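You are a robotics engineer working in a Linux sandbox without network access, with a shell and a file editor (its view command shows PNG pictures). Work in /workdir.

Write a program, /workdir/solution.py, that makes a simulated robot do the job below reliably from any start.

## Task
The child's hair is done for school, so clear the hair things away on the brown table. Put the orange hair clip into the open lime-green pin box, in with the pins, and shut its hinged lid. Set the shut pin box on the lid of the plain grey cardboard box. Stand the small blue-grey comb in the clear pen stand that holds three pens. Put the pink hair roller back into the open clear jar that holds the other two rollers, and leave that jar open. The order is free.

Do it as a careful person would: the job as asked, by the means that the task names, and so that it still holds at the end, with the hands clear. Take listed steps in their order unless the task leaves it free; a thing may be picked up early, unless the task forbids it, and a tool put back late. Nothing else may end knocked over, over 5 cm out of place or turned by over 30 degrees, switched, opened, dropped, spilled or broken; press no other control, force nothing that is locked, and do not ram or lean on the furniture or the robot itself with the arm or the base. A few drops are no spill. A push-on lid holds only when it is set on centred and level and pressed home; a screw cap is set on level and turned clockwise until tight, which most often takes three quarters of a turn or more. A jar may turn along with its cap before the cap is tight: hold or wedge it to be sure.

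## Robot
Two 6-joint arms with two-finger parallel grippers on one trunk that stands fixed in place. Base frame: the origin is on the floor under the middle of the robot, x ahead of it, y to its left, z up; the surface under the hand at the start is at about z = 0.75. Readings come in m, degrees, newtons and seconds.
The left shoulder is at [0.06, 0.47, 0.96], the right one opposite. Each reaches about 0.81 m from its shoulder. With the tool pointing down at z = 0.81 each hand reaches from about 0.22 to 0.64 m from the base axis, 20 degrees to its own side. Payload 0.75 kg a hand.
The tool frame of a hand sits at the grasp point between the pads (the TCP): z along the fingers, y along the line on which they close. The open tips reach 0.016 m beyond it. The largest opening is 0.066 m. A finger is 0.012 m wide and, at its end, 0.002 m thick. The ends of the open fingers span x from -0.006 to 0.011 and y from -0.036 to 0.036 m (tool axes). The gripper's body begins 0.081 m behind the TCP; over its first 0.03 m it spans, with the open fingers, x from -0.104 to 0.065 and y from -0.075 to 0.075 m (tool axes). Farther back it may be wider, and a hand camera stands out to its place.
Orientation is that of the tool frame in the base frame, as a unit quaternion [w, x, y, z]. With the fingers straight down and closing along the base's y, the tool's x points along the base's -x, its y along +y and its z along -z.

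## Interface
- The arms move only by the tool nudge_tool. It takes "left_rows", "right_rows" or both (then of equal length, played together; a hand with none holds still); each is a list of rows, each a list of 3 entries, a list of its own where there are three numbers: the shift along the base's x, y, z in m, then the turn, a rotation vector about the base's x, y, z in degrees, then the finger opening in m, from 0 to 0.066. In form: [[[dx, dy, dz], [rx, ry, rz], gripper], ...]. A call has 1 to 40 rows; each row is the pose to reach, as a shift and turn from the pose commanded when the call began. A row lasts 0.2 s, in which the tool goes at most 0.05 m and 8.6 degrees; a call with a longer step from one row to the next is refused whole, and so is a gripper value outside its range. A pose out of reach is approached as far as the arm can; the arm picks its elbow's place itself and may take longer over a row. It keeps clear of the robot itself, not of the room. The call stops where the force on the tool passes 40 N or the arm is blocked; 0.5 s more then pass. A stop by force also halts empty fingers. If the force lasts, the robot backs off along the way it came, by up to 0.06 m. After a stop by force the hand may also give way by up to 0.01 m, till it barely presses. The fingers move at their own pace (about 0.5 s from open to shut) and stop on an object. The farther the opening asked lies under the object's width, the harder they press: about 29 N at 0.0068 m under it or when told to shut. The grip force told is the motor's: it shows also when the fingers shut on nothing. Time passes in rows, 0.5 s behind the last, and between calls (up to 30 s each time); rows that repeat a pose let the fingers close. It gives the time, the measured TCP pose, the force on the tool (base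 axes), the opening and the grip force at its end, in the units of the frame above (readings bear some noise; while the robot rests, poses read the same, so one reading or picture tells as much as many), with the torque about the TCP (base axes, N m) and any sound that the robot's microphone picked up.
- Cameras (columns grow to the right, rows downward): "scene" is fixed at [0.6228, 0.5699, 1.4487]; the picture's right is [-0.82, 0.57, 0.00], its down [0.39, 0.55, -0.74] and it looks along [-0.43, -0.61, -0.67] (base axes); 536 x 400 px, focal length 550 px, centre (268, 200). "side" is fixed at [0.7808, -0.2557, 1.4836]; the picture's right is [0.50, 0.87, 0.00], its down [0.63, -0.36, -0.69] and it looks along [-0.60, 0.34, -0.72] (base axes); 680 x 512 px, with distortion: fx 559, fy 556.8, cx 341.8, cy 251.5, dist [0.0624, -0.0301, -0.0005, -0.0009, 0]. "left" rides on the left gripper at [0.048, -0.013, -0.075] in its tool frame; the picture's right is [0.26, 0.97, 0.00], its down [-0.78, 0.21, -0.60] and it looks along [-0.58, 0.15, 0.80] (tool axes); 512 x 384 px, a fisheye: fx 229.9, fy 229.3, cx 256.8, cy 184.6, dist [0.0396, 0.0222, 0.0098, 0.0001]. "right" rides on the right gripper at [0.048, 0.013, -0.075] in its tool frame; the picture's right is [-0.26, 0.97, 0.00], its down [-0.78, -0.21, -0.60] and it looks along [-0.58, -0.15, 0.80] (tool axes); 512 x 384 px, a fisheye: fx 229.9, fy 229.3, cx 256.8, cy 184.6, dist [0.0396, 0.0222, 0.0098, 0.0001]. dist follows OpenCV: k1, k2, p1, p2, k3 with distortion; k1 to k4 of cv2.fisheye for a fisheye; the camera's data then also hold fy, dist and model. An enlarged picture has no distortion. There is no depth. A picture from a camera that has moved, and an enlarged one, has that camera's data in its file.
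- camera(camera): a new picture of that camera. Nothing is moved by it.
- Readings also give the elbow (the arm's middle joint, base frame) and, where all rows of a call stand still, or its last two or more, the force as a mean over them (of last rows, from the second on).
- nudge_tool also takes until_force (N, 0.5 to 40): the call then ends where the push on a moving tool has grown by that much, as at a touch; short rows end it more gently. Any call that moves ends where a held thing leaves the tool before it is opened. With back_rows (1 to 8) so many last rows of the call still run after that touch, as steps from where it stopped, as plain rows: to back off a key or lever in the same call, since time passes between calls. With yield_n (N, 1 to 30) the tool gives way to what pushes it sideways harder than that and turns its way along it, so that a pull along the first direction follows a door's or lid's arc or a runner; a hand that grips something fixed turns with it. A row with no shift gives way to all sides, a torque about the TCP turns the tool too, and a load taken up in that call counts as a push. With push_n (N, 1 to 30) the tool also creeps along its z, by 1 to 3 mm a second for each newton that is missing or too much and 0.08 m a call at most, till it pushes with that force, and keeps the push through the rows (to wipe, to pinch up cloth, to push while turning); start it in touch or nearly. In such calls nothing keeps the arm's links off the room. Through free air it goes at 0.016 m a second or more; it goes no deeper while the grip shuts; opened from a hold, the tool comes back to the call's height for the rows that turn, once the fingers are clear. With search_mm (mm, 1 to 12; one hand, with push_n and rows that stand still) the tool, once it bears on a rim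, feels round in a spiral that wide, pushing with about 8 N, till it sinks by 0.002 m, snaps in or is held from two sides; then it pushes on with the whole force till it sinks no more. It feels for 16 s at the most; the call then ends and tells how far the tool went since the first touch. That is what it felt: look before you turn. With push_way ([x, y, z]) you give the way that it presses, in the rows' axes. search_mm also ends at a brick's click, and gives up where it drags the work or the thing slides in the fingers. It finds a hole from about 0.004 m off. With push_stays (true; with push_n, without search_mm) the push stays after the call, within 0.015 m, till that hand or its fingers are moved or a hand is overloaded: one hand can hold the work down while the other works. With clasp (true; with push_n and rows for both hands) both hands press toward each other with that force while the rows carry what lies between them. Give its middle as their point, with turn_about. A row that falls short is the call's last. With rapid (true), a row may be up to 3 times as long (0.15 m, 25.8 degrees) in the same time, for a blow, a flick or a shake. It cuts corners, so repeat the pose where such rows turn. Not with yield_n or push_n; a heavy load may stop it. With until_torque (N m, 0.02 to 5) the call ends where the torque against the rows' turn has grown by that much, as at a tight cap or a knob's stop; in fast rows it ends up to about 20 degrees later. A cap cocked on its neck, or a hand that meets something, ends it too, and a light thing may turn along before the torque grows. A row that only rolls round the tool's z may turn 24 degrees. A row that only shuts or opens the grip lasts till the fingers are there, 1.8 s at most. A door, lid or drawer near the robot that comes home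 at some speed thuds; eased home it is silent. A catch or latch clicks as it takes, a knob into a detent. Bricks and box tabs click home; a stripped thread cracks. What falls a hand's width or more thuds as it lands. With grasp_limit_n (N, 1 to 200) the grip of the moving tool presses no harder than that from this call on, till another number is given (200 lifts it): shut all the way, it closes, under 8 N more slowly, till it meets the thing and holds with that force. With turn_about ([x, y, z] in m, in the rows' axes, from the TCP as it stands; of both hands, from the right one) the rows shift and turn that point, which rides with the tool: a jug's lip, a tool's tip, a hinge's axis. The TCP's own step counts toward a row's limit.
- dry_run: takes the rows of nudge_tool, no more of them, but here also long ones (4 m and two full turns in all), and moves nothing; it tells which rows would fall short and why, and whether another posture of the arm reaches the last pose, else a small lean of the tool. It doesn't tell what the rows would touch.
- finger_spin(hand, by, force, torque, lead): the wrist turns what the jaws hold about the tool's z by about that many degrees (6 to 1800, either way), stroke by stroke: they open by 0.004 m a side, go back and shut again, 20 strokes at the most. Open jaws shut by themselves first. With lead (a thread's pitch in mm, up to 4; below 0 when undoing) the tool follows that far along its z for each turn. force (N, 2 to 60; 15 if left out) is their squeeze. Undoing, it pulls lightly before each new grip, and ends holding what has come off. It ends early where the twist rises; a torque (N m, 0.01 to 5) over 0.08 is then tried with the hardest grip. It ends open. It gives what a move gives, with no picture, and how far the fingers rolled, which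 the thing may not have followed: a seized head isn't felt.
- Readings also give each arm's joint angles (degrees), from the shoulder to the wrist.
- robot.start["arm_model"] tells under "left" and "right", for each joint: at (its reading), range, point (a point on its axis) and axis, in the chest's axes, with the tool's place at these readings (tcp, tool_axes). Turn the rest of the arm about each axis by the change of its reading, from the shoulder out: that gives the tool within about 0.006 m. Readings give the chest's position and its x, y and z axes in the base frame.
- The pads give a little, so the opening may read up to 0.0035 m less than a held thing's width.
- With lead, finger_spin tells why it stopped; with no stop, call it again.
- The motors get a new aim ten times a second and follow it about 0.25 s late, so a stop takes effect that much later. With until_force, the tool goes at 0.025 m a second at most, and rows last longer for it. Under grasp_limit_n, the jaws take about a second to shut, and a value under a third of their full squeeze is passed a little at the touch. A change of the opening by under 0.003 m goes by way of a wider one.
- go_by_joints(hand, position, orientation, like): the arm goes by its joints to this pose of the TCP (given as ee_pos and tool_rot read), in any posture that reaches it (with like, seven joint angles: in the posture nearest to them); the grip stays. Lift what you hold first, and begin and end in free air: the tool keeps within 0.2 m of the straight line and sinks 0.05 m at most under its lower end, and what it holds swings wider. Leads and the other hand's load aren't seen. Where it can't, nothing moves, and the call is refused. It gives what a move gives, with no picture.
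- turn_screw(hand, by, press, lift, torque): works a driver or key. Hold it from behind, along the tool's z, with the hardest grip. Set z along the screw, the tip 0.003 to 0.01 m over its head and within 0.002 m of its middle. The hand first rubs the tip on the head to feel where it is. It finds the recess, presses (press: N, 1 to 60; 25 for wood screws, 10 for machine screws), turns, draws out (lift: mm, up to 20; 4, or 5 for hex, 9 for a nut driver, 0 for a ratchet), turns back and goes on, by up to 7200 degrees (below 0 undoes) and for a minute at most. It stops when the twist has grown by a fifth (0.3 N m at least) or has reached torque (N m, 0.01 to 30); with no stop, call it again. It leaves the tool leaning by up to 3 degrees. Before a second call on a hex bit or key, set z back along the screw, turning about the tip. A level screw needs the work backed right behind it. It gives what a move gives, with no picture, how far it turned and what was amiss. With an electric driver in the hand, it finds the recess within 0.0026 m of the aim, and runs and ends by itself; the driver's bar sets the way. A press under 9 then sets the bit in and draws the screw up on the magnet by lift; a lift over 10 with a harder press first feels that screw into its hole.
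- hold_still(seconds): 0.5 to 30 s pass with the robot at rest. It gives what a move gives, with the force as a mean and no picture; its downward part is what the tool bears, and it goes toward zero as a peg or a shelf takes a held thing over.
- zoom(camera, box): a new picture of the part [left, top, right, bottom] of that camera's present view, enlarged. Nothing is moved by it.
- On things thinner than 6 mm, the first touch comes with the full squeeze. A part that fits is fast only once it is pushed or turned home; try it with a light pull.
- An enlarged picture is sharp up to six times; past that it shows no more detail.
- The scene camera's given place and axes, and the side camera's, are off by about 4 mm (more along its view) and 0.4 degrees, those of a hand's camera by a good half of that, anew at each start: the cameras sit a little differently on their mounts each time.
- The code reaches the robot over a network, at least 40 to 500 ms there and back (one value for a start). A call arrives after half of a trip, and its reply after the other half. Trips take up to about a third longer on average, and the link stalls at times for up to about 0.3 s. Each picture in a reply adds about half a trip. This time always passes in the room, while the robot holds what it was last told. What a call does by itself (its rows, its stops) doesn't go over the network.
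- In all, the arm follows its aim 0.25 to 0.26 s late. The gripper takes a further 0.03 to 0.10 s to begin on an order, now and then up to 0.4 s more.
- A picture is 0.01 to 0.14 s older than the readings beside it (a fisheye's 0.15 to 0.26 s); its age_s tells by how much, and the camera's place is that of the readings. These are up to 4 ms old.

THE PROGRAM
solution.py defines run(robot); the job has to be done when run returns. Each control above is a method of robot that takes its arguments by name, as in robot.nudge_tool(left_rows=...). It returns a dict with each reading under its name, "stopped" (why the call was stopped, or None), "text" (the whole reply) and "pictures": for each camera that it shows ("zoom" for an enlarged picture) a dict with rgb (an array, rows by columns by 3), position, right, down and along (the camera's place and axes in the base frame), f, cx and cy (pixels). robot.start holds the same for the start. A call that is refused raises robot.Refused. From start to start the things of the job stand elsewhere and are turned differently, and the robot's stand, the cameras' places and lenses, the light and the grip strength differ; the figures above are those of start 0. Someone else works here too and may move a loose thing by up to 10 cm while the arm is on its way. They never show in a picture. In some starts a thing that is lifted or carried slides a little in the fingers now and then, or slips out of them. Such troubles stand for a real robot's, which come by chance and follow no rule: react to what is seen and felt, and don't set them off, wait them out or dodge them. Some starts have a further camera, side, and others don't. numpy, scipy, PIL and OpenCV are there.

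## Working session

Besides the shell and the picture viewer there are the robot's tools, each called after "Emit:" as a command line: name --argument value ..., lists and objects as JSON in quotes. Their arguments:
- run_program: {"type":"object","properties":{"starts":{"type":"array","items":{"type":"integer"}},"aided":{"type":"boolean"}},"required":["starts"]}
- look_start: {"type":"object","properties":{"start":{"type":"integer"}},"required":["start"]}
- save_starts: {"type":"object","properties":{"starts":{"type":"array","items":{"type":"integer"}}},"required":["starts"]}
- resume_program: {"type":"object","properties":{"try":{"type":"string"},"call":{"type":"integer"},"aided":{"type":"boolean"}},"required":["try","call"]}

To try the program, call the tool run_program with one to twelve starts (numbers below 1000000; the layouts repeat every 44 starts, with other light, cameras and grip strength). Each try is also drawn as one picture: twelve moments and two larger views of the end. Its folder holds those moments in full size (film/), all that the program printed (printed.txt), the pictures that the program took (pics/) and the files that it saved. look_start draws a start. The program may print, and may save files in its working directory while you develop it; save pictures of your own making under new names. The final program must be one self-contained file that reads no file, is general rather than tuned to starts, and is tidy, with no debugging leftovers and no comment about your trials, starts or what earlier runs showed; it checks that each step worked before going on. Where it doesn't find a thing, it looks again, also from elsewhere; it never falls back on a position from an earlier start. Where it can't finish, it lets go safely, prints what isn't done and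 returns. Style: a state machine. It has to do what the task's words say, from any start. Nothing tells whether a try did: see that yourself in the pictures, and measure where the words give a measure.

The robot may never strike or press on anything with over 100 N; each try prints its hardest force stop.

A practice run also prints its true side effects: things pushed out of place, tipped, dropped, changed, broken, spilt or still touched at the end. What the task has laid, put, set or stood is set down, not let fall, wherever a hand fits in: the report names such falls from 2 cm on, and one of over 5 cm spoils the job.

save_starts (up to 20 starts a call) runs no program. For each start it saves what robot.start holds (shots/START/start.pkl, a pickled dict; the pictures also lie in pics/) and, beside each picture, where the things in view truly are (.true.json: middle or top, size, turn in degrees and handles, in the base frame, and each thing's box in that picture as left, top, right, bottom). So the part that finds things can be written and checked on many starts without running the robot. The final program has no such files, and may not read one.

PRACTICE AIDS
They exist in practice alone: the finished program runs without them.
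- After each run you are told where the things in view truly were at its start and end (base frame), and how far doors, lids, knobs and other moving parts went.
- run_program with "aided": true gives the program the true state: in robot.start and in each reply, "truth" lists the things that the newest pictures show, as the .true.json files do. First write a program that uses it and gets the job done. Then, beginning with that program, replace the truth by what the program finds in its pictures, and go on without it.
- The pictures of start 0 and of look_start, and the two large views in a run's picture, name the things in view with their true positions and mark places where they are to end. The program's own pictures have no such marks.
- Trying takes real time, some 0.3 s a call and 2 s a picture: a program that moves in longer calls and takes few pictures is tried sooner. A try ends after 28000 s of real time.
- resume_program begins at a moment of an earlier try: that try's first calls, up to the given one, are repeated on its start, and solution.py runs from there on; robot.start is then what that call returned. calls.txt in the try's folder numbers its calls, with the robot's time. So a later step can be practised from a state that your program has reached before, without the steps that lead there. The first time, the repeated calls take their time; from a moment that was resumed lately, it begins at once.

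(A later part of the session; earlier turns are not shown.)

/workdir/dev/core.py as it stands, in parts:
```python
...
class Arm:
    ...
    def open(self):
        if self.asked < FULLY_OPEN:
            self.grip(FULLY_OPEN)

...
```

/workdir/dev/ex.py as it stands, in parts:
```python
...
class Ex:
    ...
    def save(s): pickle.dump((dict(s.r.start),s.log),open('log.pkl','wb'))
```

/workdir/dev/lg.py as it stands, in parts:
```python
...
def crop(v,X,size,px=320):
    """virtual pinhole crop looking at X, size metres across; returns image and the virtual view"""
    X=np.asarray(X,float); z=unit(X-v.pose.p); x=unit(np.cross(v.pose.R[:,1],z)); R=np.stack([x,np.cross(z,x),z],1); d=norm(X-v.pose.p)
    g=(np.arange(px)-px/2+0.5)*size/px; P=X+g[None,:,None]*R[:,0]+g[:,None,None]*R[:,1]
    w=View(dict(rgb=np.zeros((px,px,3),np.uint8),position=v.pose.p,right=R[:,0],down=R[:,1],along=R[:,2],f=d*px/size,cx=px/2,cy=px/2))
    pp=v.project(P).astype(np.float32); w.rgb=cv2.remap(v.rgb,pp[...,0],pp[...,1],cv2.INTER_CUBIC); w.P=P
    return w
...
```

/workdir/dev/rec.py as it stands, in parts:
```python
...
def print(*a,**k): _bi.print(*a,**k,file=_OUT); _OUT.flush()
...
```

Emit:
run_program --starts '[1000,1001,1002,1003,1004,1005,1006,1007,1008,1009,1010,1011]'

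```text
start 1000: the program ran to its end; ended at 472 s after 236 calls; force stops 0; side effects: none; picture: runs/070_start1000/film.png
truly, at the start (base frame, m): orange hair clip middle [0.555, -0.24, 0.751], turned -153.0 degrees; pin box middle [0.592, -0.169, 0.76], turned -42.0 degrees; pin box lid middle [0.618, -0.14, 0.799], turned to 101.1 degrees (shut 0.0, open 115.0); gift box lid middle [0.636, 0.127, 0.811], turned -45.0 degrees; fine comb middle [0.319, 0.036, 0.751], turned -45.0 degrees; pen stand middle [0.417, 0.177, 0.788], turned -45.0 degrees; hair roller middle [0.511, -0.027, 0.78], turned 112.0 degrees; roller jar middle [0.495, 0.071, 0.794], turned -45.0 degrees; pen middle [0.408, 0.176, 0.812], turned -42.0 degrees; pen middle [0.431, 0.153, 0.811], turned -46.0 degrees; pen middle [0.416, 0.192, 0.808], turned -44.0 degrees; orange hair clip jaw middle [0.553, -0.241, 0.758], turned to -0.0 degrees (shut 0.0, open 26.0); hair pin middle [0.582, -0.18, 0.755], turned -47.0 degrees; hair pin middle [0.591, -0.17, 0.755], turned -42.0 degrees; hair pin middle [0.601, -0.16, 0.755], turned -37.0 degrees; hair roller middle [0.48, 0.075, 0.784], turned -100.0 degrees
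truly, at the end (base frame, m): orange hair clip middle [0.642, 0.124, 0.82], turned -62.0 degrees; pin box middle [0.644, 0.125, 0.823], turned -16.0 degrees; pin box lid middle [0.643, 0.125, 0.837], turned to 0.0 degrees (shut 0.0, open 115.0); gift box lid middle [0.637, 0.127, 0.811], turned -45.0 degrees; fine comb middle [0.41, 0.163, 0.801], turned -43.0 degrees; pen stand middle [0.417, 0.177, 0.788], turned -45.0 degrees; hair roller middle [0.502, 0.06, 0.784], turned 99.0 degrees; roller jar middle [0.495, 0.071, 0.794], turned -44.0 degrees; folded notice middle [0.339, 0.401, 0.765], its own corners [[0.305, 0.317, 0.75], [0.331, 0.32, 0.807], [0.314, 0.479, 0.807], [0.288, 0.476, 0.75]], 53% lying open; phone middle [0.455, 0.388, 0.754], turned -174.0 degrees; pen middle [0.416, 0.192, 0.808], turned -44.0 degrees; pen middle [0.409, 0.177, 0.813], turned -41.0 degrees; charging plug middle [0.48, 0.261, 0.753], turned -174.0 degrees; pen middle [0.431, 0.153, 0.811], turned -46.0 degrees
truly, parts that move: pin box lid turns from 0 (shut) to 115 (open) degrees: 101.1 at the start, -0 to 101.4 on the way, 0 at the end; orange hair clip jaw turns from 0 (shut) to 26 (open) degrees: -0 at the start, -0 to -0 on the way, -0 at the end; right wardrobe door turns from 0 (shut) to 88 (open) degrees: 0 at the start, 0 to 0 on the way, 0 at the end

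start 1001: the program ran to its end; ended at 600 s after 313 calls; force stops 0; side effects: none; picture: runs/070_start1001/film.png
truly, at the start (base frame, m): orange hair clip middle [0.532, -0.16, 0.751], turned -175.0 degrees; pin box middle [0.568, -0.073, 0.76], turned 149.0 degrees; pin box lid middle [0.548, -0.107, 0.799], turned to 101.1 degrees (shut 0.0, open 115.0); gift box lid middle [0.566, 0.127, 0.811], turned -45.0 degrees; fine comb middle [0.248, 0.036, 0.751], turned -45.0 degrees; pen stand middle [0.346, 0.177, 0.788], turned -45.0 degrees; hair roller middle [0.457, -0.124, 0.78], turned -41.0 degrees; roller jar middle [0.424, 0.071, 0.794], turned -45.0 degrees; pen middle [0.337, 0.176, 0.812], turned -42.0 degrees; pen middle [0.36, 0.153, 0.811], turned -46.0 degrees; pen middle [0.345, 0.192, 0.808], turned -44.0 degrees; hair roller middle [0.409, 0.075, 0.784], turned -100.0 degrees; hair roller middle [0.435, 0.081, 0.784], turned -100.0 degrees; charging plug middle [0.409, 0.261, 0.753], turned -174.0 degrees; gift box middle [0.566, 0.127, 0.779], turned -45.0 degrees; folded notice middle [0.269, 0.401, 0.765], its own corners [[0.234, 0.317, 0.75], [0.26, 0.32, 0.807], [0.244, 0.479, 0.807], [0.218, 0.476, 0.75]], 53% lying open
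truly, at the end (base frame, m): orange hair clip middle [0.571, 0.127, 0.82], turned 168.0 degrees; pin box middle [0.569, 0.125, 0.823], turned -164.0 degrees; pin box lid middle [0.569, 0.125, 0.837], turned to -0.0 degrees (shut 0.0, open 115.0); gift box lid middle [0.566, 0.127, 0.811], turned -45.0 degrees; fine comb middle [0.342, 0.161, 0.806], turned -45.0 degrees; pen stand middle [0.346, 0.177, 0.788], turned -45.0 degrees; hair roller middle [0.428, 0.057, 0.784], turned -27.0 degrees; roller jar middle [0.425, 0.07, 0.794], turned -45.0 degrees; folded notice middle [0.269, 0.401, 0.765], its own corners [[0.234, 0.317, 0.75], [0.26, 0.32, 0.807], [0.244, 0.479, 0.807], [0.218, 0.476, 0.75]], 53% lying open; phone middle [0.384, 0.388, 0.754], turned -174.0 degrees; pen middle [0.345, 0.192, 0.808], turned -44.0 degrees; charging plug middle [0.409, 0.261, 0.753], turned -174.0 degrees; pen middle [0.338, 0.176, 0.813], turned -41.0 degrees; pen middle [0.361, 0.153, 0.812], turned -46.0 degrees; trinket box lid middle [0.692, 0.5, 0.904], turned to -0.0 degrees (shut 0.0, open 105.0); radio tuning knob middle [0.627, 0.407, 0.777], turned to 0.0 degrees (shut 0.0, open 270.0)
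truly, parts that move: pin box lid turns from 0 (shut) to 115 (open) degrees: 101.1 at the start, -0 to 104.9 on the way, -0 at the end; orange hair clip jaw turns from 0 (shut) to 26 (open) degrees: -0 at the start, -0 to -0 on the way, -0 at the end; radio tuning knob turns from 0 (shut) to 270 (open) degrees: 0 at the start, 0 to 0 on the way, 0 at the end; trinket box lid turns from 0 (shut) to 105 (open) degrees: -0 at the start, -0 to -0 on the way, -0 at the end; card wallet flap turns from 0 (shut) to 170 (open) degrees: -0 at the start, -0 to -0 on the way, -0 at the end; right arm of the glasses turns from 0 (shut) to 78 (open) degrees: -0 at the start, -0 to -0 on the way, -0 at the end
Trouble: the fingers did not close on the clip

start 1002: the program ran to its end; ended at 582 s after 277 calls; force stops 0; side effects: none; picture: runs/070_start1002/film.png
truly, at the start (base frame, m): orange hair clip middle [0.592, -0.275, 0.751], turned 160.0 degrees; pin box middle [0.487, -0.017, 0.76], turned 152.0 degrees; pin box lid middle [0.468, -0.052, 0.799], turned to 101.1 degrees (shut 0.0, open 115.0); gift box lid middle [0.566, 0.127, 0.811], turned -45.0 degrees; fine comb middle [0.248, 0.036, 0.751], turned -45.0 degrees; pen stand middle [0.346, 0.177, 0.788], turned -45.0 degrees; hair roller middle [0.434, -0.088, 0.78], turned 100.0 degrees; roller jar middle [0.424, 0.071, 0.794], turned -45.0 degrees; pen middle [0.337, 0.176, 0.812], turned -42.0 degrees; pen middle [0.36, 0.153, 0.811], turned -46.0 degrees; pen middle [0.345, 0.192, 0.808], turned -44.0 degrees; hair roller middle [0.409, 0.075, 0.784], turned -100.0 degrees; hair roller middle [0.435, 0.081, 0.784], turned -100.0 degrees; charging plug middle [0.409, 0.261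, 0.753], turned -174.0 degrees; gift box middle [0.566, 0.127, 0.779], turned -45.0 degrees; hair pin middle [0.494, -0.004, 0.755], turned 147.0 degrees
truly, at the end (base frame, m): orange hair clip middle [0.565, 0.125, 0.82], turned -179.0 degrees; pin box middle [0.566, 0.126, 0.823], turned 165.0 degrees; pin box lid middle [0.566, 0.126, 0.837], turned to -0.0 degrees (shut 0.0, open 115.0); gift box lid middle [0.566, 0.127, 0.811], turned -45.0 degrees; fine comb middle [0.338, 0.161, 0.801], turned -42.0 degrees; pen stand middle [0.345, 0.175, 0.788], turned -44.0 degrees; hair roller middle [0.428, 0.057, 0.784], turned 131.0 degrees; roller jar middle [0.424, 0.071, 0.794], turned -45.0 degrees; folded notice middle [0.269, 0.401, 0.765], its own corners [[0.234, 0.317, 0.75], [0.26, 0.32, 0.807], [0.244, 0.479, 0.807], [0.218, 0.476, 0.75]], 53% lying open; phone middle [0.384, 0.388, 0.754], turned -174.0 degrees; pen middle [0.344, 0.191, 0.808], turned -44.0 degrees; charging plug middle [0.409, 0.261, 0.753], turned -174.0 degrees; pen middle [0.336, 0.175, 0.813], turned -39.0 degrees; pen middle [0.359, 0.151, 0.811], turned -44.0 degrees; radio tuning knob middle [0.627, 0.407, 0.777], turned to 0.0 degrees (shut 0.0, open 270.0); trinket box lid middle [0.692, 0.5, 0.904], turned to -0.0 degrees (shut 0.0, open 105.0)
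truly, parts that move: pin box lid turns from 0 (shut) to 115 (open) degrees: 101.1 at the start, -0 to 101.1 on the way, -0 at the end; radio tuning knob turns from 0 (shut) to 270 (open) degrees: 0 at the start, 0 to 0 on the way, 0 at the end; trinket box lid turns from 0 (shut) to 105 (open) degrees: -0 at the start, -0 to -0 on the way, -0 at the end; orange hair clip jaw turns from 0 (shut) to 26 (open) degrees: -0 at the start, -0 to -0 on the way, -0 at the end; card wallet flap turns from 0 (shut) to 170 (open) degrees: -0 at the start, -0 to -0 on the way, -0 at the end

start 1003: the program ran to its end; ended at 382 s after 190 calls; force stops 0; side effects: none; picture: runs/070_start1003/film.png
truly, at the start (base frame, m): orange hair clip middle [0.665, -0.156, 0.751], turned 157.0 degrees; pin box middle [0.495, -0.003, 0.76], turned -75.0 degrees; pin box lid middle [0.533, 0.008, 0.799], turned to 101.1 degrees (shut 0.0, open 115.0); gift box lid middle [0.566, 0.198, 0.811], turned -45.0 degrees; fine comb middle [0.248, 0.107, 0.751], turned -45.0 degrees; pen stand middle [0.346, 0.247, 0.788], turned -45.0 degrees; hair roller middle [0.358, -0.006, 0.78], turned -61.0 degrees; roller jar middle [0.424, 0.141, 0.794], turned -45.0 degrees; pen middle [0.36, 0.224, 0.811], turned -46.0 degrees; pen middle [0.337, 0.247, 0.812], turned -42.0 degrees; pen middle [0.345, 0.263, 0.808], turned -44.0 degrees; hair roller middle [0.409, 0.146, 0.784], turned -100.0 degrees; hair roller middle [0.435, 0.152, 0.784], turned -100.0 degrees; charging plug middle [0.409, 0.331, 0.753], turned -174.0 degrees; gift box middle [0.566, 0.198, 0.779], turned -45.0 degrees; hair pin middle [0.48, -0.007, 0.755], turned -80.0 degrees
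truly, at the end (base frame, m): orange hair clip middle [0.566, 0.196, 0.82], turned -94.0 degrees; pin box middle [0.566, 0.197, 0.823], turned -44.0 degrees; pin box lid middle [0.565, 0.197, 0.837], turned to -0.0 degrees (shut 0.0, open 115.0); gift box lid middle [0.566, 0.198, 0.811], turned -45.0 degrees; fine comb middle [0.34, 0.232, 0.801], turned -45.0 degrees; pen stand middle [0.346, 0.247, 0.788], turned -45.0 degrees; hair roller middle [0.428, 0.126, 0.784], turned -61.0 degrees; roller jar middle [0.424, 0.141, 0.794], turned -44.0 degrees; folded notice middle [0.269, 0.472, 0.765], its own corners [[0.234, 0.388, 0.75], [0.26, 0.39, 0.807], [0.244, 0.549, 0.807], [0.218, 0.547, 0.75]], 53% lying open; phone middle [0.384, 0.458, 0.754], turned -174.0 degrees; pen middle [0.345, 0.263, 0.808], turned -44.0 degrees; pen middle [0.338, 0.247, 0.813], turned -41.0 degrees; charging plug middle [0.409, 0.331, 0.753], turned -174.0 degrees; pen middle [0.361, 0.224, 0.811], turned -46.0 degrees; radio tuning knob middle [0.627, 0.478, 0.777], turned to 0.0 degrees (shut 0.0, open 270.0); hair roller middle [0.409, 0.145, 0.784], turned -99.0 degrees
truly, parts that move: pin box lid turns from 0 (shut) to 115 (open) degrees: 101.1 at the start, 0 to 101.1 on the way, -0 at the end; radio tuning knob turns from 0 (shut) to 270 (open) degrees: 0 at the start, 0 to 0 on the way, 0 at the end; orange hair clip jaw turns from 0 (shut) to 26 (open) degrees: -0 at the start, -0 to -0 on the way, -0 at the end

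start 1004: the program ran to its end; ended at 652 s after 275 calls; force stops 0; side effects: none; picture: runs/070_start1004/film.png
truly, at the start (base frame, m): orange hair clip middle [0.599, -0.198, 0.751], turned -159.0 degrees; pin box middle [0.522, -0.093, 0.76], turned 47.0 degrees; pin box lid middle [0.493, -0.066, 0.799], turned to 101.1 degrees (shut 0.0, open 115.0); gift box lid middle [0.566, 0.128, 0.811], turned -45.0 degrees; fine comb middle [0.248, 0.036, 0.751], turned -45.0 degrees; pen stand middle [0.346, 0.177, 0.788], turned -45.0 degrees; hair roller middle [0.46, -0.157, 0.78], turned -20.0 degrees; roller jar middle [0.424, 0.071, 0.794], turned -45.0 degrees; pen middle [0.36, 0.153, 0.811], turned -46.0 degrees; pen middle [0.337, 0.176, 0.812], turned -42.0 degrees; pen middle [0.345, 0.193, 0.808], turned -44.0 degrees; hair roller middle [0.409, 0.075, 0.784], turned -99.0 degrees; hair roller middle [0.435, 0.082, 0.784], turned -99.0 degrees; hair pin middle [0.512, -0.084, 0.755], turned 52.0 degrees; charging plug middle [0.409, 0.261, 0.753], turned -174.0 degrees; hair pin middle [0.522, -0.093, 0.755], turned 47.0 degrees
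truly, at the end (base frame, m): orange hair clip middle [0.574, 0.128, 0.82], turned -126.0 degrees; pin box middle [0.57, 0.125, 0.823], turned 15.0 degrees; pin box lid middle [0.57, 0.125, 0.837], turned to -0.0 degrees (shut 0.0, open 115.0); gift box lid middle [0.566, 0.127, 0.811], turned -45.0 degrees; fine comb middle [0.343, 0.159, 0.801], turned -46.0 degrees; pen stand middle [0.347, 0.176, 0.788], turned -44.0 degrees; hair roller middle [0.435, 0.057, 0.784], turned -21.0 degrees; roller jar middle [0.427, 0.07, 0.794], turned -42.0 degrees; folded notice middle [0.269, 0.401, 0.765], its own corners [[0.234, 0.317, 0.75], [0.26, 0.32, 0.807], [0.243, 0.479, 0.807], [0.218, 0.476, 0.75]], 53% lying open; phone middle [0.384, 0.388, 0.754], turned -174.0 degrees; pen middle [0.346, 0.192, 0.808], turned -44.0 degrees; charging plug middle [0.409, 0.261, 0.753], turned -174.0 degrees; pen middle [0.338, 0.176, 0.813], turned -39.0 degrees; pen middle [0.362, 0.152, 0.811], turned -42.0 degrees; trinket box lid middle [0.692, 0.5, 0.904], turned to -0.0 degrees (shut 0.0, open 105.0); radio tuning knob middle [0.627, 0.407, 0.777], turned to 0.0 degrees (shut 0.0, open 270.0)
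truly, parts that move: pin box lid turns from 0 (shut) to 115 (open) degrees: 101.1 at the start, 0 to 101.2 on the way, -0 at the end; orange hair clip jaw turns from 0 (shut) to 26 (open) degrees: -0 at the start, -0 to -0 on the way, -0 at the end; radio tuning knob turns from 0 (shut) to 270 (open) degrees: 0 at the start, 0 to 0 on the way, 0 at the end; trinket box lid turns from 0 (shut) to 105 (open) degrees: -0 at the start, -0 to -0 on the way, -0 at the end; card wallet flap turns from 0 (shut) to 170 (open) degrees: -0 at the start, -0 to -0 on the way, -0 at the end

start 1005: the program ran to its end; ended at 440 s after 232 calls; force stops 0; side effects: none; picture: runs/070_start1005/film.png
truly, at the start (base frame, m): orange hair clip middle [0.595, -0.244, 0.751], turned 124.0 degrees; pin box middle [0.536, -0.12, 0.76], turned -153.0 degrees; pin box lid middle [0.554, -0.155, 0.799], turned to 101.1 degrees (shut 0.0, open 115.0); gift box lid middle [0.601, 0.163, 0.811], turned -45.0 degrees; fine comb middle [0.284, 0.072, 0.751], turned -45.0 degrees; pen stand middle [0.382, 0.212, 0.788], turned -45.0 degrees; hair roller middle [0.378, -0.073, 0.78], turned 20.0 degrees; roller jar middle [0.46, 0.106, 0.794], turned -45.0 degrees; pen middle [0.373, 0.212, 0.812], turned -42.0 degrees; pen middle [0.396, 0.188, 0.811], turned -46.0 degrees; hair pin middle [0.535, -0.119, 0.755], turned -153.0 degrees; hair pin middle [0.529, -0.107, 0.755], turned -158.0 degrees; hair pin middle [0.542, -0.132, 0.755], turned -148.0 degrees; pen middle [0.381, 0.228, 0.808], turned -44.0 degrees; hair roller middle [0.445, 0.11, 0.784], turned -99.0 degrees; orange hair clip jaw middle [0.593, -0.241, 0.758], turned to -0.0 degrees (shut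 0.0, open 26.0)
truly, at the end (base frame, m): orange hair clip middle [0.605, 0.164, 0.82], turned 147.0 degrees; pin box middle [0.606, 0.162, 0.823], turned -166.0 degrees; pin box lid middle [0.606, 0.163, 0.837], turned to -0.0 degrees (shut 0.0, open 115.0); gift box lid middle [0.601, 0.163, 0.811], turned -45.0 degrees; fine comb middle [0.374, 0.198, 0.801], turned -44.0 degrees; pen stand middle [0.382, 0.212, 0.788], turned -45.0 degrees; hair roller middle [0.465, 0.091, 0.784], turned 34.0 degrees; roller jar middle [0.46, 0.106, 0.794], turned -45.0 degrees; folded notice middle [0.304, 0.436, 0.765], its own corners [[0.27, 0.352, 0.75], [0.295, 0.355, 0.807], [0.279, 0.514, 0.807], [0.253, 0.512, 0.75]], 53% lying open; phone middle [0.419, 0.423, 0.754], turned -174.0 degrees; pen middle [0.381, 0.228, 0.808], turned -44.0 degrees; pen middle [0.373, 0.212, 0.813], turned -41.0 degrees; charging plug middle [0.444, 0.296, 0.753], turned -174.0 degrees; pen middle [0.396, 0.188, 0.811], turned -47.0 degrees; radio tuning knob middle [0.662, 0.443, 0.777], turned to 0.0 degrees (shut 0.0, open 270.0)
truly, parts that move: pin box lid turns from 0 (shut) to 115 (open) degrees: 101.1 at the start, -0 to 101.1 on the way, -0 at the end; orange hair clip jaw turns from 0 (shut) to 26 (open) degrees: -0 at the start, -0 to -0 on the way, -0 at the end; radio tuning knob turns from 0 (shut) to 270 (open) degrees: 0 at the start, 0 to 0 on the way, 0 at the end

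start 1006: the program ran to its end; ended at 549 s after 272 calls; force stops 0; side effects: none; picture: runs/070_start1006/film.png
truly, at the start (base frame, m): orange hair clip middle [0.521, -0.022, 0.751], turned 138.0 degrees; pin box middle [0.515, -0.131, 0.76], turned 111.0 degrees; pin box lid middle [0.478, -0.145, 0.799], turned to 101.1 degrees (shut 0.0, open 115.0); gift box lid middle [0.601, 0.163, 0.811], turned -45.0 degrees; fine comb middle [0.284, 0.071, 0.751], turned -45.0 degrees; pen stand middle [0.382, 0.212, 0.788], turned -45.0 degrees; hair roller middle [0.375, 0.0, 0.78], turned 121.0 degrees; roller jar middle [0.46, 0.106, 0.794], turned -45.0 degrees; pen middle [0.396, 0.188, 0.811], turned -46.0 degrees; pen middle [0.373, 0.211, 0.812], turned -42.0 degrees; pen middle [0.381, 0.228, 0.808], turned -44.0 degrees; hair roller middle [0.445, 0.11, 0.784], turned -100.0 degrees; hair roller middle [0.471, 0.117, 0.784], turned -100.0 degrees; charging plug middle [0.445, 0.296, 0.753], turned -174.0 degrees; hair pin middle [0.503, -0.136, 0.755], turned 116.0 degrees; hair pin middle [0.516, -0.131, 0.755], turned 111.0 degrees
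truly, at the end (base frame, m): orange hair clip middle [0.603, 0.161, 0.82], turned 89.0 degrees; pin box middle [0.604, 0.16, 0.823], turned 136.0 degrees; pin box lid middle [0.605, 0.161, 0.837], turned to -0.0 degrees (shut 0.0, open 115.0); gift box lid middle [0.602, 0.163, 0.811], turned -45.0 degrees; fine comb middle [0.375, 0.198, 0.801], turned -44.0 degrees; pen stand middle [0.382, 0.212, 0.788], turned -45.0 degrees; hair roller middle [0.463, 0.093, 0.784], turned 132.0 degrees; roller jar middle [0.46, 0.106, 0.794], turned -45.0 degrees; folded notice middle [0.304, 0.436, 0.765], its own corners [[0.27, 0.352, 0.75], [0.295, 0.355, 0.807], [0.279, 0.514, 0.807], [0.253, 0.511, 0.75]], 53% lying open; phone middle [0.419, 0.423, 0.754], turned -174.0 degrees; pen middle [0.381, 0.228, 0.808], turned -44.0 degrees; pen middle [0.373, 0.212, 0.813], turned -41.0 degrees; charging plug middle [0.445, 0.296, 0.753], turned -174.0 degrees; pen middle [0.396, 0.188, 0.811], turned -46.0 degrees; radio tuning knob middle [0.662, 0.443, 0.777], turned to 0.0 degrees (shut 0.0, open 270.0)
truly, parts that move: pin box lid turns from 0 (shut) to 115 (open) degrees: 101.1 at the start, -0 to 102.5 on the way, -0 at the end; orange hair clip jaw turns from 0 (shut) to 26 (open) degrees: -0 at the start, -0 to -0 on the way, -0 at the end; radio tuning knob turns from 0 (shut) to 270 (open) degrees: 0 at the start, 0 to 0 on the way, 0 at the end

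start 1007: the program ran to its end; ended at 545 s after 262 calls; force stops 0; side effects: none; picture: runs/070_start1007/film.png
truly, at the start (base frame, m): orange hair clip middle [0.485, -0.165, 0.751], turned -173.0 degrees; pin box middle [0.549, -0.066, 0.76], turned 28.0 degrees; pin box lid middle [0.53, -0.031, 0.799], turned to 101.1 degrees (shut 0.0, open 115.0); gift box lid middle [0.601, 0.092, 0.811], turned -45.0 degrees; fine comb middle [0.284, 0.001, 0.751], turned -45.0 degrees; pen stand middle [0.382, 0.141, 0.788], turned -45.0 degrees; hair roller middle [0.517, -0.144, 0.78], turned 124.0 degrees; roller jar middle [0.46, 0.035, 0.794], turned -45.0 degrees; pen middle [0.373, 0.141, 0.812], turned -42.0 degrees; pen middle [0.396, 0.118, 0.811], turned -46.0 degrees; pen middle [0.381, 0.157, 0.808], turned -44.0 degrees; hair roller middle [0.445, 0.04, 0.784], turned -100.0 degrees; hair roller middle [0.471, 0.046, 0.784], turned -100.0 degrees; charging plug middle [0.445, 0.225, 0.753], turned -174.0 degrees; folded notice middle [0.304, 0.366, 0.765], its own corners [[0.27, 0.282, 0.75], [0.295, 0.284, 0.807], [0.279, 0.443, 0.807], [0.253, 0.441, 0.75]], 53% lying open; phone middle [0.419, 0.352, 0.754], turned -174.0 degrees
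truly, at the end (base frame, m): orange hair clip middle [0.609, 0.096, 0.82], turned 143.0 degrees; pin box middle [0.605, 0.09, 0.823], turned 0.0 degrees; pin box lid middle [0.605, 0.09, 0.837], turned to -0.0 degrees (shut 0.0, open 115.0); gift box lid middle [0.601, 0.092, 0.811], turned -45.0 degrees; fine comb middle [0.375, 0.126, 0.801], turned -45.0 degrees; pen stand middle [0.382, 0.141, 0.788], turned -45.0 degrees; hair roller middle [0.462, 0.022, 0.784], turned 140.0 degrees; roller jar middle [0.458, 0.037, 0.794], turned -43.0 degrees; folded notice middle [0.304, 0.366, 0.765], its own corners [[0.27, 0.282, 0.75], [0.295, 0.284, 0.807], [0.279, 0.443, 0.807], [0.253, 0.441, 0.75]], 53% lying open; phone middle [0.419, 0.352, 0.754], turned -174.0 degrees; pen middle [0.381, 0.157, 0.808], turned -44.0 degrees; charging plug middle [0.445, 0.225, 0.753], turned -174.0 degrees; pen middle [0.373, 0.141, 0.813], turned -41.0 degrees; pen middle [0.396, 0.118, 0.812], turned -51.0 degrees; right wardrobe door middle [-0.001, 0.811, 1.019], turned to 0.0 degrees (shut 0.0, open 88.0)
truly, parts that move: pin box lid turns from 0 (shut) to 115 (open) degrees: 101.1 at the start, -0 to 101.1 on the way, -0 at the end; orange hair clip jaw turns from 0 (shut) to 26 (open) degrees: -0 at the start, -0 to -0 on the way, -0 at the end; right wardrobe door turns from 0 (shut) to 88 (open) degrees: 0 at the start, 0 to 0 on the way, 0 at the end; card wallet flap turns from 0 (shut) to 170 (open) degrees: -0 at the start, -0 to -0 on the way, -0 at the end

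start 1008: the program ran to its end; ended at 404 s after 195 calls; force stops 0; side effects: none; picture: runs/070_start1008/film.png
truly, at the start (base frame, m): orange hair clip middle [0.233, -0.163, 0.751], turned 56.0 degrees; pin box middle [0.409, -0.003, 0.76], turned -138.0 degrees; pin box lid middle [0.436, -0.033, 0.799], turned to 101.1 degrees (shut 0.0, open 115.0); gift box lid middle [0.54, 0.04, 0.811], turned -90.0 degrees; fine comb middle [0.251, 0.2, 0.751], turned -90.0 degrees; pen stand middle [0.42, 0.23, 0.788], turned -90.0 degrees; hair roller middle [0.211, -0.023, 0.78], turned -59.0 degrees; roller jar middle [0.4, 0.1, 0.794], turned -90.0 degrees; pen middle [0.413, 0.203, 0.811], turned -91.0 degrees; hair roller middle [0.392, 0.113, 0.784], turned -145.0 degrees; orange hair clip jaw middle [0.234, -0.161, 0.758], turned to -0.0 degrees (shut 0.0, open 26.0); pen middle [0.413, 0.236, 0.812], turned -87.0 degrees; hair roller middle [0.416, 0.1, 0.784], turned -145.0 degrees; pen middle [0.43, 0.242, 0.808], turned -89.0 degrees; hair pin middle [0.409, -0.003, 0.755], turned -138.0 degrees; hair pin middle [0.418, -0.013, 0.755], turned -133.0 degrees
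truly, at the end (base frame, m): orange hair clip middle [0.54, 0.044, 0.82], turned 167.0 degrees; pin box middle [0.542, 0.041, 0.823], turned -149.0 degrees; pin box lid middle [0.541, 0.042, 0.837], turned to -0.0 degrees (shut 0.0, open 115.0); gift box lid middle [0.54, 0.04, 0.811], turned -90.0 degrees; fine comb middle [0.405, 0.226, 0.801], turned -89.0 degrees; pen stand middle [0.42, 0.23, 0.788], turned -90.0 degrees; hair roller middle [0.392, 0.087, 0.784], turned -14.0 degrees; roller jar middle [0.4, 0.099, 0.794], turned -90.0 degrees; pen middle [0.414, 0.236, 0.813], turned -85.0 degrees; pen middle [0.43, 0.242, 0.808], turned -89.0 degrees; folded notice middle [0.524, 0.443, 0.765], its own corners [[0.44, 0.408, 0.75], [0.46, 0.392, 0.807], [0.561, 0.516, 0.807], [0.541, 0.533, 0.75]], 53% lying open; pen middle [0.413, 0.203, 0.811], turned -91.0 degrees; hair piece middle [0.51, -0.325, 0.753], its own corners [[0.491, -0.185, 0.753], [0.471, -0.425, 0.753], [0.543, -0.465, 0.753], [0.529, -0.185, 0.753]], 100% lying open; hairbrush middle [0.598, -0.358, 0.77], turned -90.0 degrees; charging plug middle [0.524, 0.245, 0.753], turned 141.0 degrees; phone middle [0.596, 0.352, 0.754], turned 141.0 degrees
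truly, parts that move: pin box lid turns from 0 (shut) to 115 (open) degrees: 101.1 at the start, 0 to 101.1 on the way, -0 at the end; orange hair clip jaw turns from 0 (shut) to 26 (open) degrees: -0 at the start, -0 to -0 on the way, -0 at the end; section clip jaw turns from 0 (shut) to 26 (open) degrees: -0 at the start, -0 to -0 on the way, -0 at the end

start 1009: the program ran to its end; ended at 433 s after 229 calls; force stops 0; side effects: none; picture: runs/070_start1009/film.png
truly, at the start (base frame, m): orange hair clip middle [0.557, -0.218, 0.751], turned -1.0 degrees; pin box middle [0.453, -0.086, 0.76], turned -116.0 degrees; pin box lid middle [0.489, -0.103, 0.799], turned to 101.1 degrees (shut 0.0, open 115.0); gift box lid middle [0.566, 0.128, 0.811], turned -45.0 degrees; fine comb middle [0.248, 0.036, 0.751], turned -45.0 degrees; pen stand middle [0.346, 0.177, 0.788], turned -45.0 degrees; hair roller middle [0.354, -0.048, 0.78], turned -49.0 degrees; roller jar middle [0.424, 0.071, 0.794], turned -45.0 degrees; pen middle [0.36, 0.153, 0.811], turned -46.0 degrees; pen middle [0.337, 0.176, 0.812], turned -42.0 degrees; pen middle [0.345, 0.193, 0.808], turned -44.0 degrees; hair roller middle [0.409, 0.075, 0.784], turned -99.0 degrees; hair roller middle [0.435, 0.082, 0.784], turned -99.0 degrees; hair pin middle [0.44, -0.08, 0.755], turned -121.0 degrees; hair pin middle [0.453, -0.086, 0.755], turned -116.0 degrees; hair pin middle [0.465, -0.092, 0.755], turned -111.0 degrees
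truly, at the end (base frame, m): orange hair clip middle [0.571, 0.128, 0.82], turned 148.0 degrees; pin box middle [0.569, 0.128, 0.823], turned 14.0 degrees; pin box lid middle [0.569, 0.127, 0.837], turned to -0.0 degrees (shut 0.0, open 115.0); gift box lid middle [0.566, 0.127, 0.811], turned -45.0 degrees; fine comb middle [0.34, 0.161, 0.801], turned -45.0 degrees; pen stand middle [0.346, 0.177, 0.788], turned -45.0 degrees; hair roller middle [0.429, 0.057, 0.784], turned -32.0 degrees; roller jar middle [0.424, 0.071, 0.794], turned -44.0 degrees; folded notice middle [0.269, 0.401, 0.765], its own corners [[0.234, 0.317, 0.75], [0.26, 0.32, 0.807], [0.243, 0.479, 0.807], [0.218, 0.476, 0.75]], 53% lying open; phone middle [0.384, 0.388, 0.754], turned -174.0 degrees; pen middle [0.345, 0.193, 0.808], turned -44.0 degrees; charging plug middle [0.409, 0.261, 0.753], turned -174.0 degrees; pen middle [0.338, 0.177, 0.813], turned -40.0 degrees; pen middle [0.361, 0.154, 0.812], turned -52.0 degrees; radio tuning knob middle [0.627, 0.407, 0.777], turned to 0.0 degrees (shut 0.0, open 270.0); trinket box lid middle [0.692, 0.5, 0.904], turned to -0.0 degrees (shut 0.0, open 105.0)
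truly, parts that move: pin box lid turns from 0 (shut) to 115 (open) degrees: 101.1 at the start, 0 to 101.1 on the way, -0 at the end; orange hair clip jaw turns from 0 (shut) to 26 (open) degrees: -0 at the start, -0 to -0 on the way, -0 at the end; radio tuning knob turns from 0 (shut) to 270 (open) degrees: 0 at the start, 0 to 0 on the way, 0 at the end; trinket box lid turns from 0 (shut) to 105 (open) degrees: -0 at the start, -0 to -0 on the way, -0 at the end; card wallet flap turns from 0 (shut) to 170 (open) degrees: -0 at the start, -0 to -0 on the way, -0 at the end

start 1010: the program ran to its end; ended at 378 s after 191 calls; force stops 0; side effects: none; picture: runs/070_start1010/film.png
truly, at the start (base frame, m): orange hair clip middle [0.258, -0.165, 0.751], turned 51.0 degrees; pin box middle [0.425, -0.042, 0.76], turned 172.0 degrees; pin box lid middle [0.42, -0.081, 0.799], turned to 101.1 degrees (shut 0.0, open 115.0); gift box lid middle [0.54, 0.04, 0.811], turned -90.0 degrees; fine comb middle [0.251, 0.2, 0.751], turned -90.0 degrees; pen stand middle [0.42, 0.23, 0.788], turned -90.0 degrees; hair roller middle [0.227, -0.06, 0.78], turned -101.0 degrees; roller jar middle [0.4, 0.1, 0.794], turned -90.0 degrees; orange hair clip jaw middle [0.26, -0.163, 0.758], turned to -0.0 degrees (shut 0.0, open 26.0); hair pin middle [0.423, -0.055, 0.755], turned 177.0 degrees; hair pin middle [0.425, -0.041, 0.755], turned 172.0 degrees; hair pin middle [0.428, -0.027, 0.755], turned 167.0 degrees; pen middle [0.413, 0.203, 0.811], turned -91.0 degrees; pen middle [0.413, 0.236, 0.812], turned -87.0 degrees; pen middle [0.43, 0.242, 0.808], turned -89.0 degrees; hair roller middle [0.392, 0.113, 0.784], turned -145.0 degrees
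truly, at the end (base frame, m): orange hair clip middle [0.541, 0.041, 0.82], turned 148.0 degrees; pin box middle [0.542, 0.04, 0.823], turned -180.0 degrees; pin box lid middle [0.542, 0.04, 0.837], turned to -0.0 degrees (shut 0.0, open 115.0); gift box lid middle [0.54, 0.04, 0.811], turned -90.0 degrees; fine comb middle [0.405, 0.224, 0.801], turned -90.0 degrees; pen stand middle [0.42, 0.23, 0.788], turned -90.0 degrees; hair roller middle [0.392, 0.089, 0.784], turned -71.0 degrees; roller jar middle [0.399, 0.102, 0.794], turned -89.0 degrees; pen middle [0.414, 0.234, 0.812], turned -84.0 degrees; pen middle [0.43, 0.242, 0.808], turned -89.0 degrees; folded notice middle [0.524, 0.443, 0.765], its own corners [[0.44, 0.408, 0.75], [0.46, 0.392, 0.807], [0.561, 0.516, 0.807], [0.541, 0.533, 0.75]], 53% lying open; pen middle [0.413, 0.203, 0.812], turned -94.0 degrees; hair piece middle [0.51, -0.325, 0.753], its own corners [[0.491, -0.185, 0.753], [0.471, -0.425, 0.753], [0.543, -0.465, 0.753], [0.529, -0.185, 0.753]], 100% lying open; hairbrush middle [0.598, -0.358, 0.77], turned -90.0 degrees; charging plug middle [0.524, 0.245, 0.753], turned 141.0 degrees; phone middle [0.596, 0.352, 0.754], turned 141.0 degrees
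truly, parts that move: pin box lid turns from 0 (shut) to 115 (open) degrees: 101.1 at the start, 0 to 101.1 on the way, -0 at the end; orange hair clip jaw turns from 0 (shut) to 26 (open) degrees: -0 at the start, -0 to -0 on the way, -0 at the end; section clip jaw turns from 0 (shut) to 26 (open) degrees: -0 at the start, -0 to -0 on the way, -0 at the end

start 1011: the program ran to its end; ended at 663 s after 316 calls; force stops 0; side effects: none; picture: runs/070_start1011/film.png
truly, at the start (base frame, m): orange hair clip middle [0.539, -0.093, 0.751], turned -124.0 degrees; pin box middle [0.652, -0.12, 0.76], turned 33.0 degrees; pin box lid middle [0.63, -0.087, 0.799], turned to 101.1 degrees (shut 0.0, open 115.0); gift box lid middle [0.601, 0.092, 0.811], turned -45.0 degrees; fine comb middle [0.284, 0.001, 0.751], turned -45.0 degrees; pen stand middle [0.382, 0.141, 0.788], turned -45.0 degrees; hair roller middle [0.481, -0.064, 0.78], turned -140.0 degrees; roller jar middle [0.46, 0.035, 0.794], turned -45.0 degrees; pen middle [0.373, 0.141, 0.812], turned -42.0 degrees; pen middle [0.396, 0.118, 0.811], turned -46.0 degrees; pen middle [0.381, 0.157, 0.808], turned -44.0 degrees; hair roller middle [0.445, 0.04, 0.784], turned -100.0 degrees; hair roller middle [0.471, 0.046, 0.784], turned -100.0 degrees; charging plug middle [0.445, 0.225, 0.753], turned -174.0 degrees; orange hair clip jaw middle [0.537, -0.096, 0.758], turned to -0.0 degrees (shut 0.0, open 26.0); folded notice middle [0.304, 0.366, 0.765], its own corners [[0.27, 0.282, 0.75], [0.295, 0.284, 0.807], [0.279, 0.443, 0.807], [0.253, 0.441, 0.75]], 53% lying open
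truly, at the end (base frame, m): orange hair clip middle [0.603, 0.091, 0.82], turned -145.0 degrees; pin box middle [0.604, 0.091, 0.823], turned 0.0 degrees; pin box lid middle [0.604, 0.091, 0.837], turned to -0.0 degrees (shut 0.0, open 115.0); gift box lid middle [0.601, 0.092, 0.811], turned -45.0 degrees; fine comb middle [0.375, 0.127, 0.801], turned -44.0 degrees; pen stand middle [0.382, 0.141, 0.788], turned -45.0 degrees; hair roller middle [0.461, 0.019, 0.784], turned -126.0 degrees; roller jar middle [0.458, 0.035, 0.794], turned -44.0 degrees; folded notice middle [0.304, 0.366, 0.765], its own corners [[0.27, 0.282, 0.75], [0.295, 0.284, 0.807], [0.279, 0.443, 0.807], [0.253, 0.441, 0.75]], 53% lying open; phone middle [0.419, 0.352, 0.754], turned -174.0 degrees; pen middle [0.381, 0.157, 0.808], turned -44.0 degrees; charging plug middle [0.445, 0.225, 0.753], turned -174.0 degrees; pen middle [0.373, 0.141, 0.813], turned -40.0 degrees; pen middle [0.396, 0.118, 0.811], turned -46.0 degrees; right wardrobe door middle [-0.001, 0.811, 1.019], turned to 0.0 degrees (shut 0.0, open 88.0)
truly, parts that move: pin box lid turns from 0 (shut) to 115 (open) degrees: 101.1 at the start, 0 to 101.4 on the way, -0 at the end; orange hair clip jaw turns from 0 (shut) to 26 (open) degrees: -0 at the start, -0 to 0.5 on the way, -0 at the end; right wardrobe door turns from 0 (shut) to 88 (open) degrees: 0 at the start, 0 to 0 on the way, 0 at the end; card wallet flap turns from 0 (shut) to 170 (open) degrees: -0 at the start, -0 to -0 on the way, -0 at the end; radio tuning knob turns from 0 (shut) to 270 (open) degrees: 0 at the start, 0 to 0 on the way, 0 at the end
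Trouble: the left arm stopped: stopped in row 6 (left hand): the held thing left the tool; the commanded pose is now the measured one
```

View /workdir/runs/070_start1011/film.png

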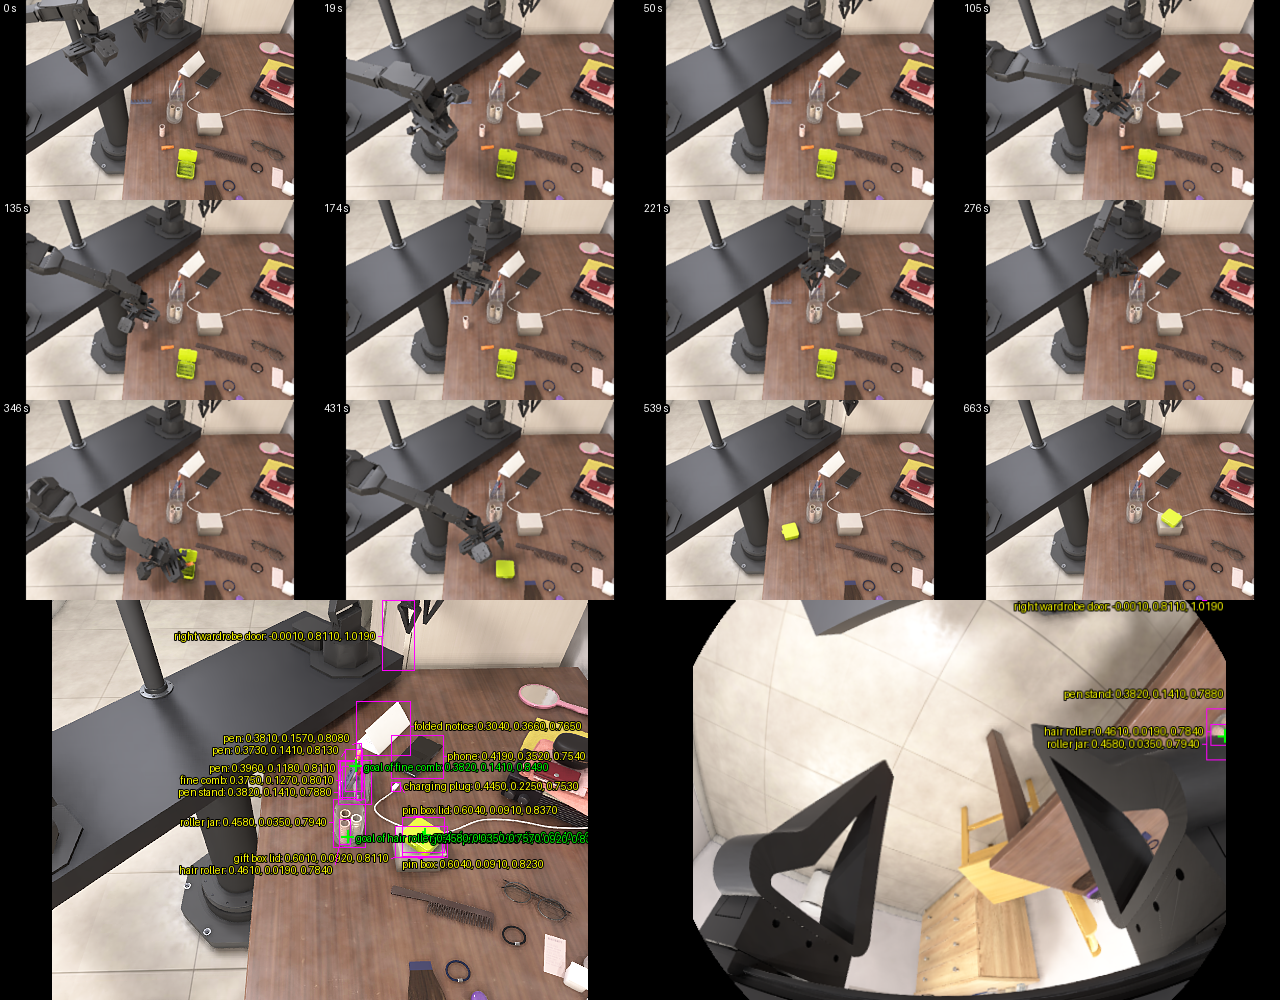

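```bash
cd /workdir/runs; ls 070_start1011 070_start1011/film; ls 070_start1011/pics | wc -l; cat 070_start1011/printed.txt; cat 070_start1001/printed.txt
```

```text
070_start1011:
calls.txt
film
film.png
pics
printed.txt
solution.py

070_start1011/film:
00_0s.png
01_19s.png
02_50s.png
03_105s.png
04_135s.png
05_174s.png
06_221s.png
07_276s.png
08_346s.png
09_431s.png
10_539s.png
11_663s.png
150
Trouble: the left arm stopped: stopped in row 6 (left hand): the held thing left the tool; the commanded pose is now the measured one
Trouble: the fingers did not close on the clip
```

```bash
cd /workdir/runs; awk '$2>470 && $2<560' 070_start1011/calls.txt | cut -c1-160 | tr '\n' ';'; ls 070_start1011/pics | tail -70 | grep png | tr '\n' ' '
python3 - <<'E'
from PIL import Image, ImageDraw
import glob
ims=[]
for s in range(1000,1012):
    f=sorted(glob.glob(f'/workdir/runs/070_start{s}/film/*.png'))[-1]
    im=Image.open(f).convert('RGB'); ims.append((s,im))
print(ims[0][1].size)
import numpy as np
W=Image.new('RGB',(4*400,3*340))
for k,(s,im) in enumerate(ims):
    a=np.asarray(im).astype(int); g=(a[...,1]>150)&(a[...,1]-a[...,2]>90)&(a[...,1]>=a[...,0])
    import scipy.ndimage as nd
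    l,n=nd.label(g); sz=nd.sum(g,l,range(1,n+1)); cy,cx=nd.center_of_mass(g,l,1+int(np.argmax(sz)))
    w=im.size[0]*0.42; h=w*340/400
    c=im.crop((int(cx-w/2),int(cy-h*0.62),int(cx+w/2),int(cy+h*0.38))).resize((400,340),Image.LANCZOS)
    ImageDraw.Draw(c).text((4,4),str(s),fill=(255,255,0)); W.paste(c,(400*(k%4),340*(k//4)))
W.save('/workdir/v/ends070.png')
E
```

```text
221 470.2 s nudge_tool;222 471.2 s nudge_tool;223 472.3 s nudge_tool;224 473.3 s nudge_tool;225 474.7 s nudge_tool;226 476.3 s nudge_tool;227 477.5 s nudge_tool;228 480.6 s nudge_tool;229 480.8 s camera;230 487.7 s nudge_tool;231 489.3 s nudge_tool;232 489.6 s camera;233 494.6 s nudge_tool;234 496.0 s nudge_tool;235 500.8 s nudge_tool;236 505.2 s nudge_tool;237 505.5 s camera;238 507.4 s nudge_tool;239 509.0 s nudge_tool;240 510.4 s nudge_tool;241 510.7 s camera;242 512.8 s nudge_tool;243 513.8 s nudge_tool;244 515.0 s nudge_tool;245 516.0 s nudge_tool;246 517.2 s nudge_tool;247 518.6 s nudge_tool;248 519.6 s nudge_tool;249 521.9 s nudge_tool;250 523.2 s nudge_tool;251 523.5 s camera;252 526.8 s nudge_tool;253 528.2 s nudge_tool;254 529.8 s nudge_tool;255 535.0 s nudge_tool;256 539.0 s nudge_tool;257 539.3 s camera;258 543.8 s nudge_tool;259 544.1 s camera;260 547.8 s nudge_tool;261 548.1 s camera;262 552.8 s nudge_tool;263 553.1 s camera;264 558.6 s nudge_tool;265 558.9 s camera;191_right.png 195_right.png 208_right.png 211_right.png 213_right.png 228_right.png 231_right.png 235_right.png 239_right.png 246_right.png 248_right.png 253_right.png 265_right.png 269_right.png 274_left.png 278_left.png 289_left.png 295_scene.png 297_right.png 299_right.png 301_right.png 303_right.png 306_left.png 309_left.png 311_left.png 313_left.png 317_left.png 321_left.png 330_left.png 332_left.png 335_left.png 337_left.png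 340_left.png 353_left.png 356_left.png (640, 400)
```

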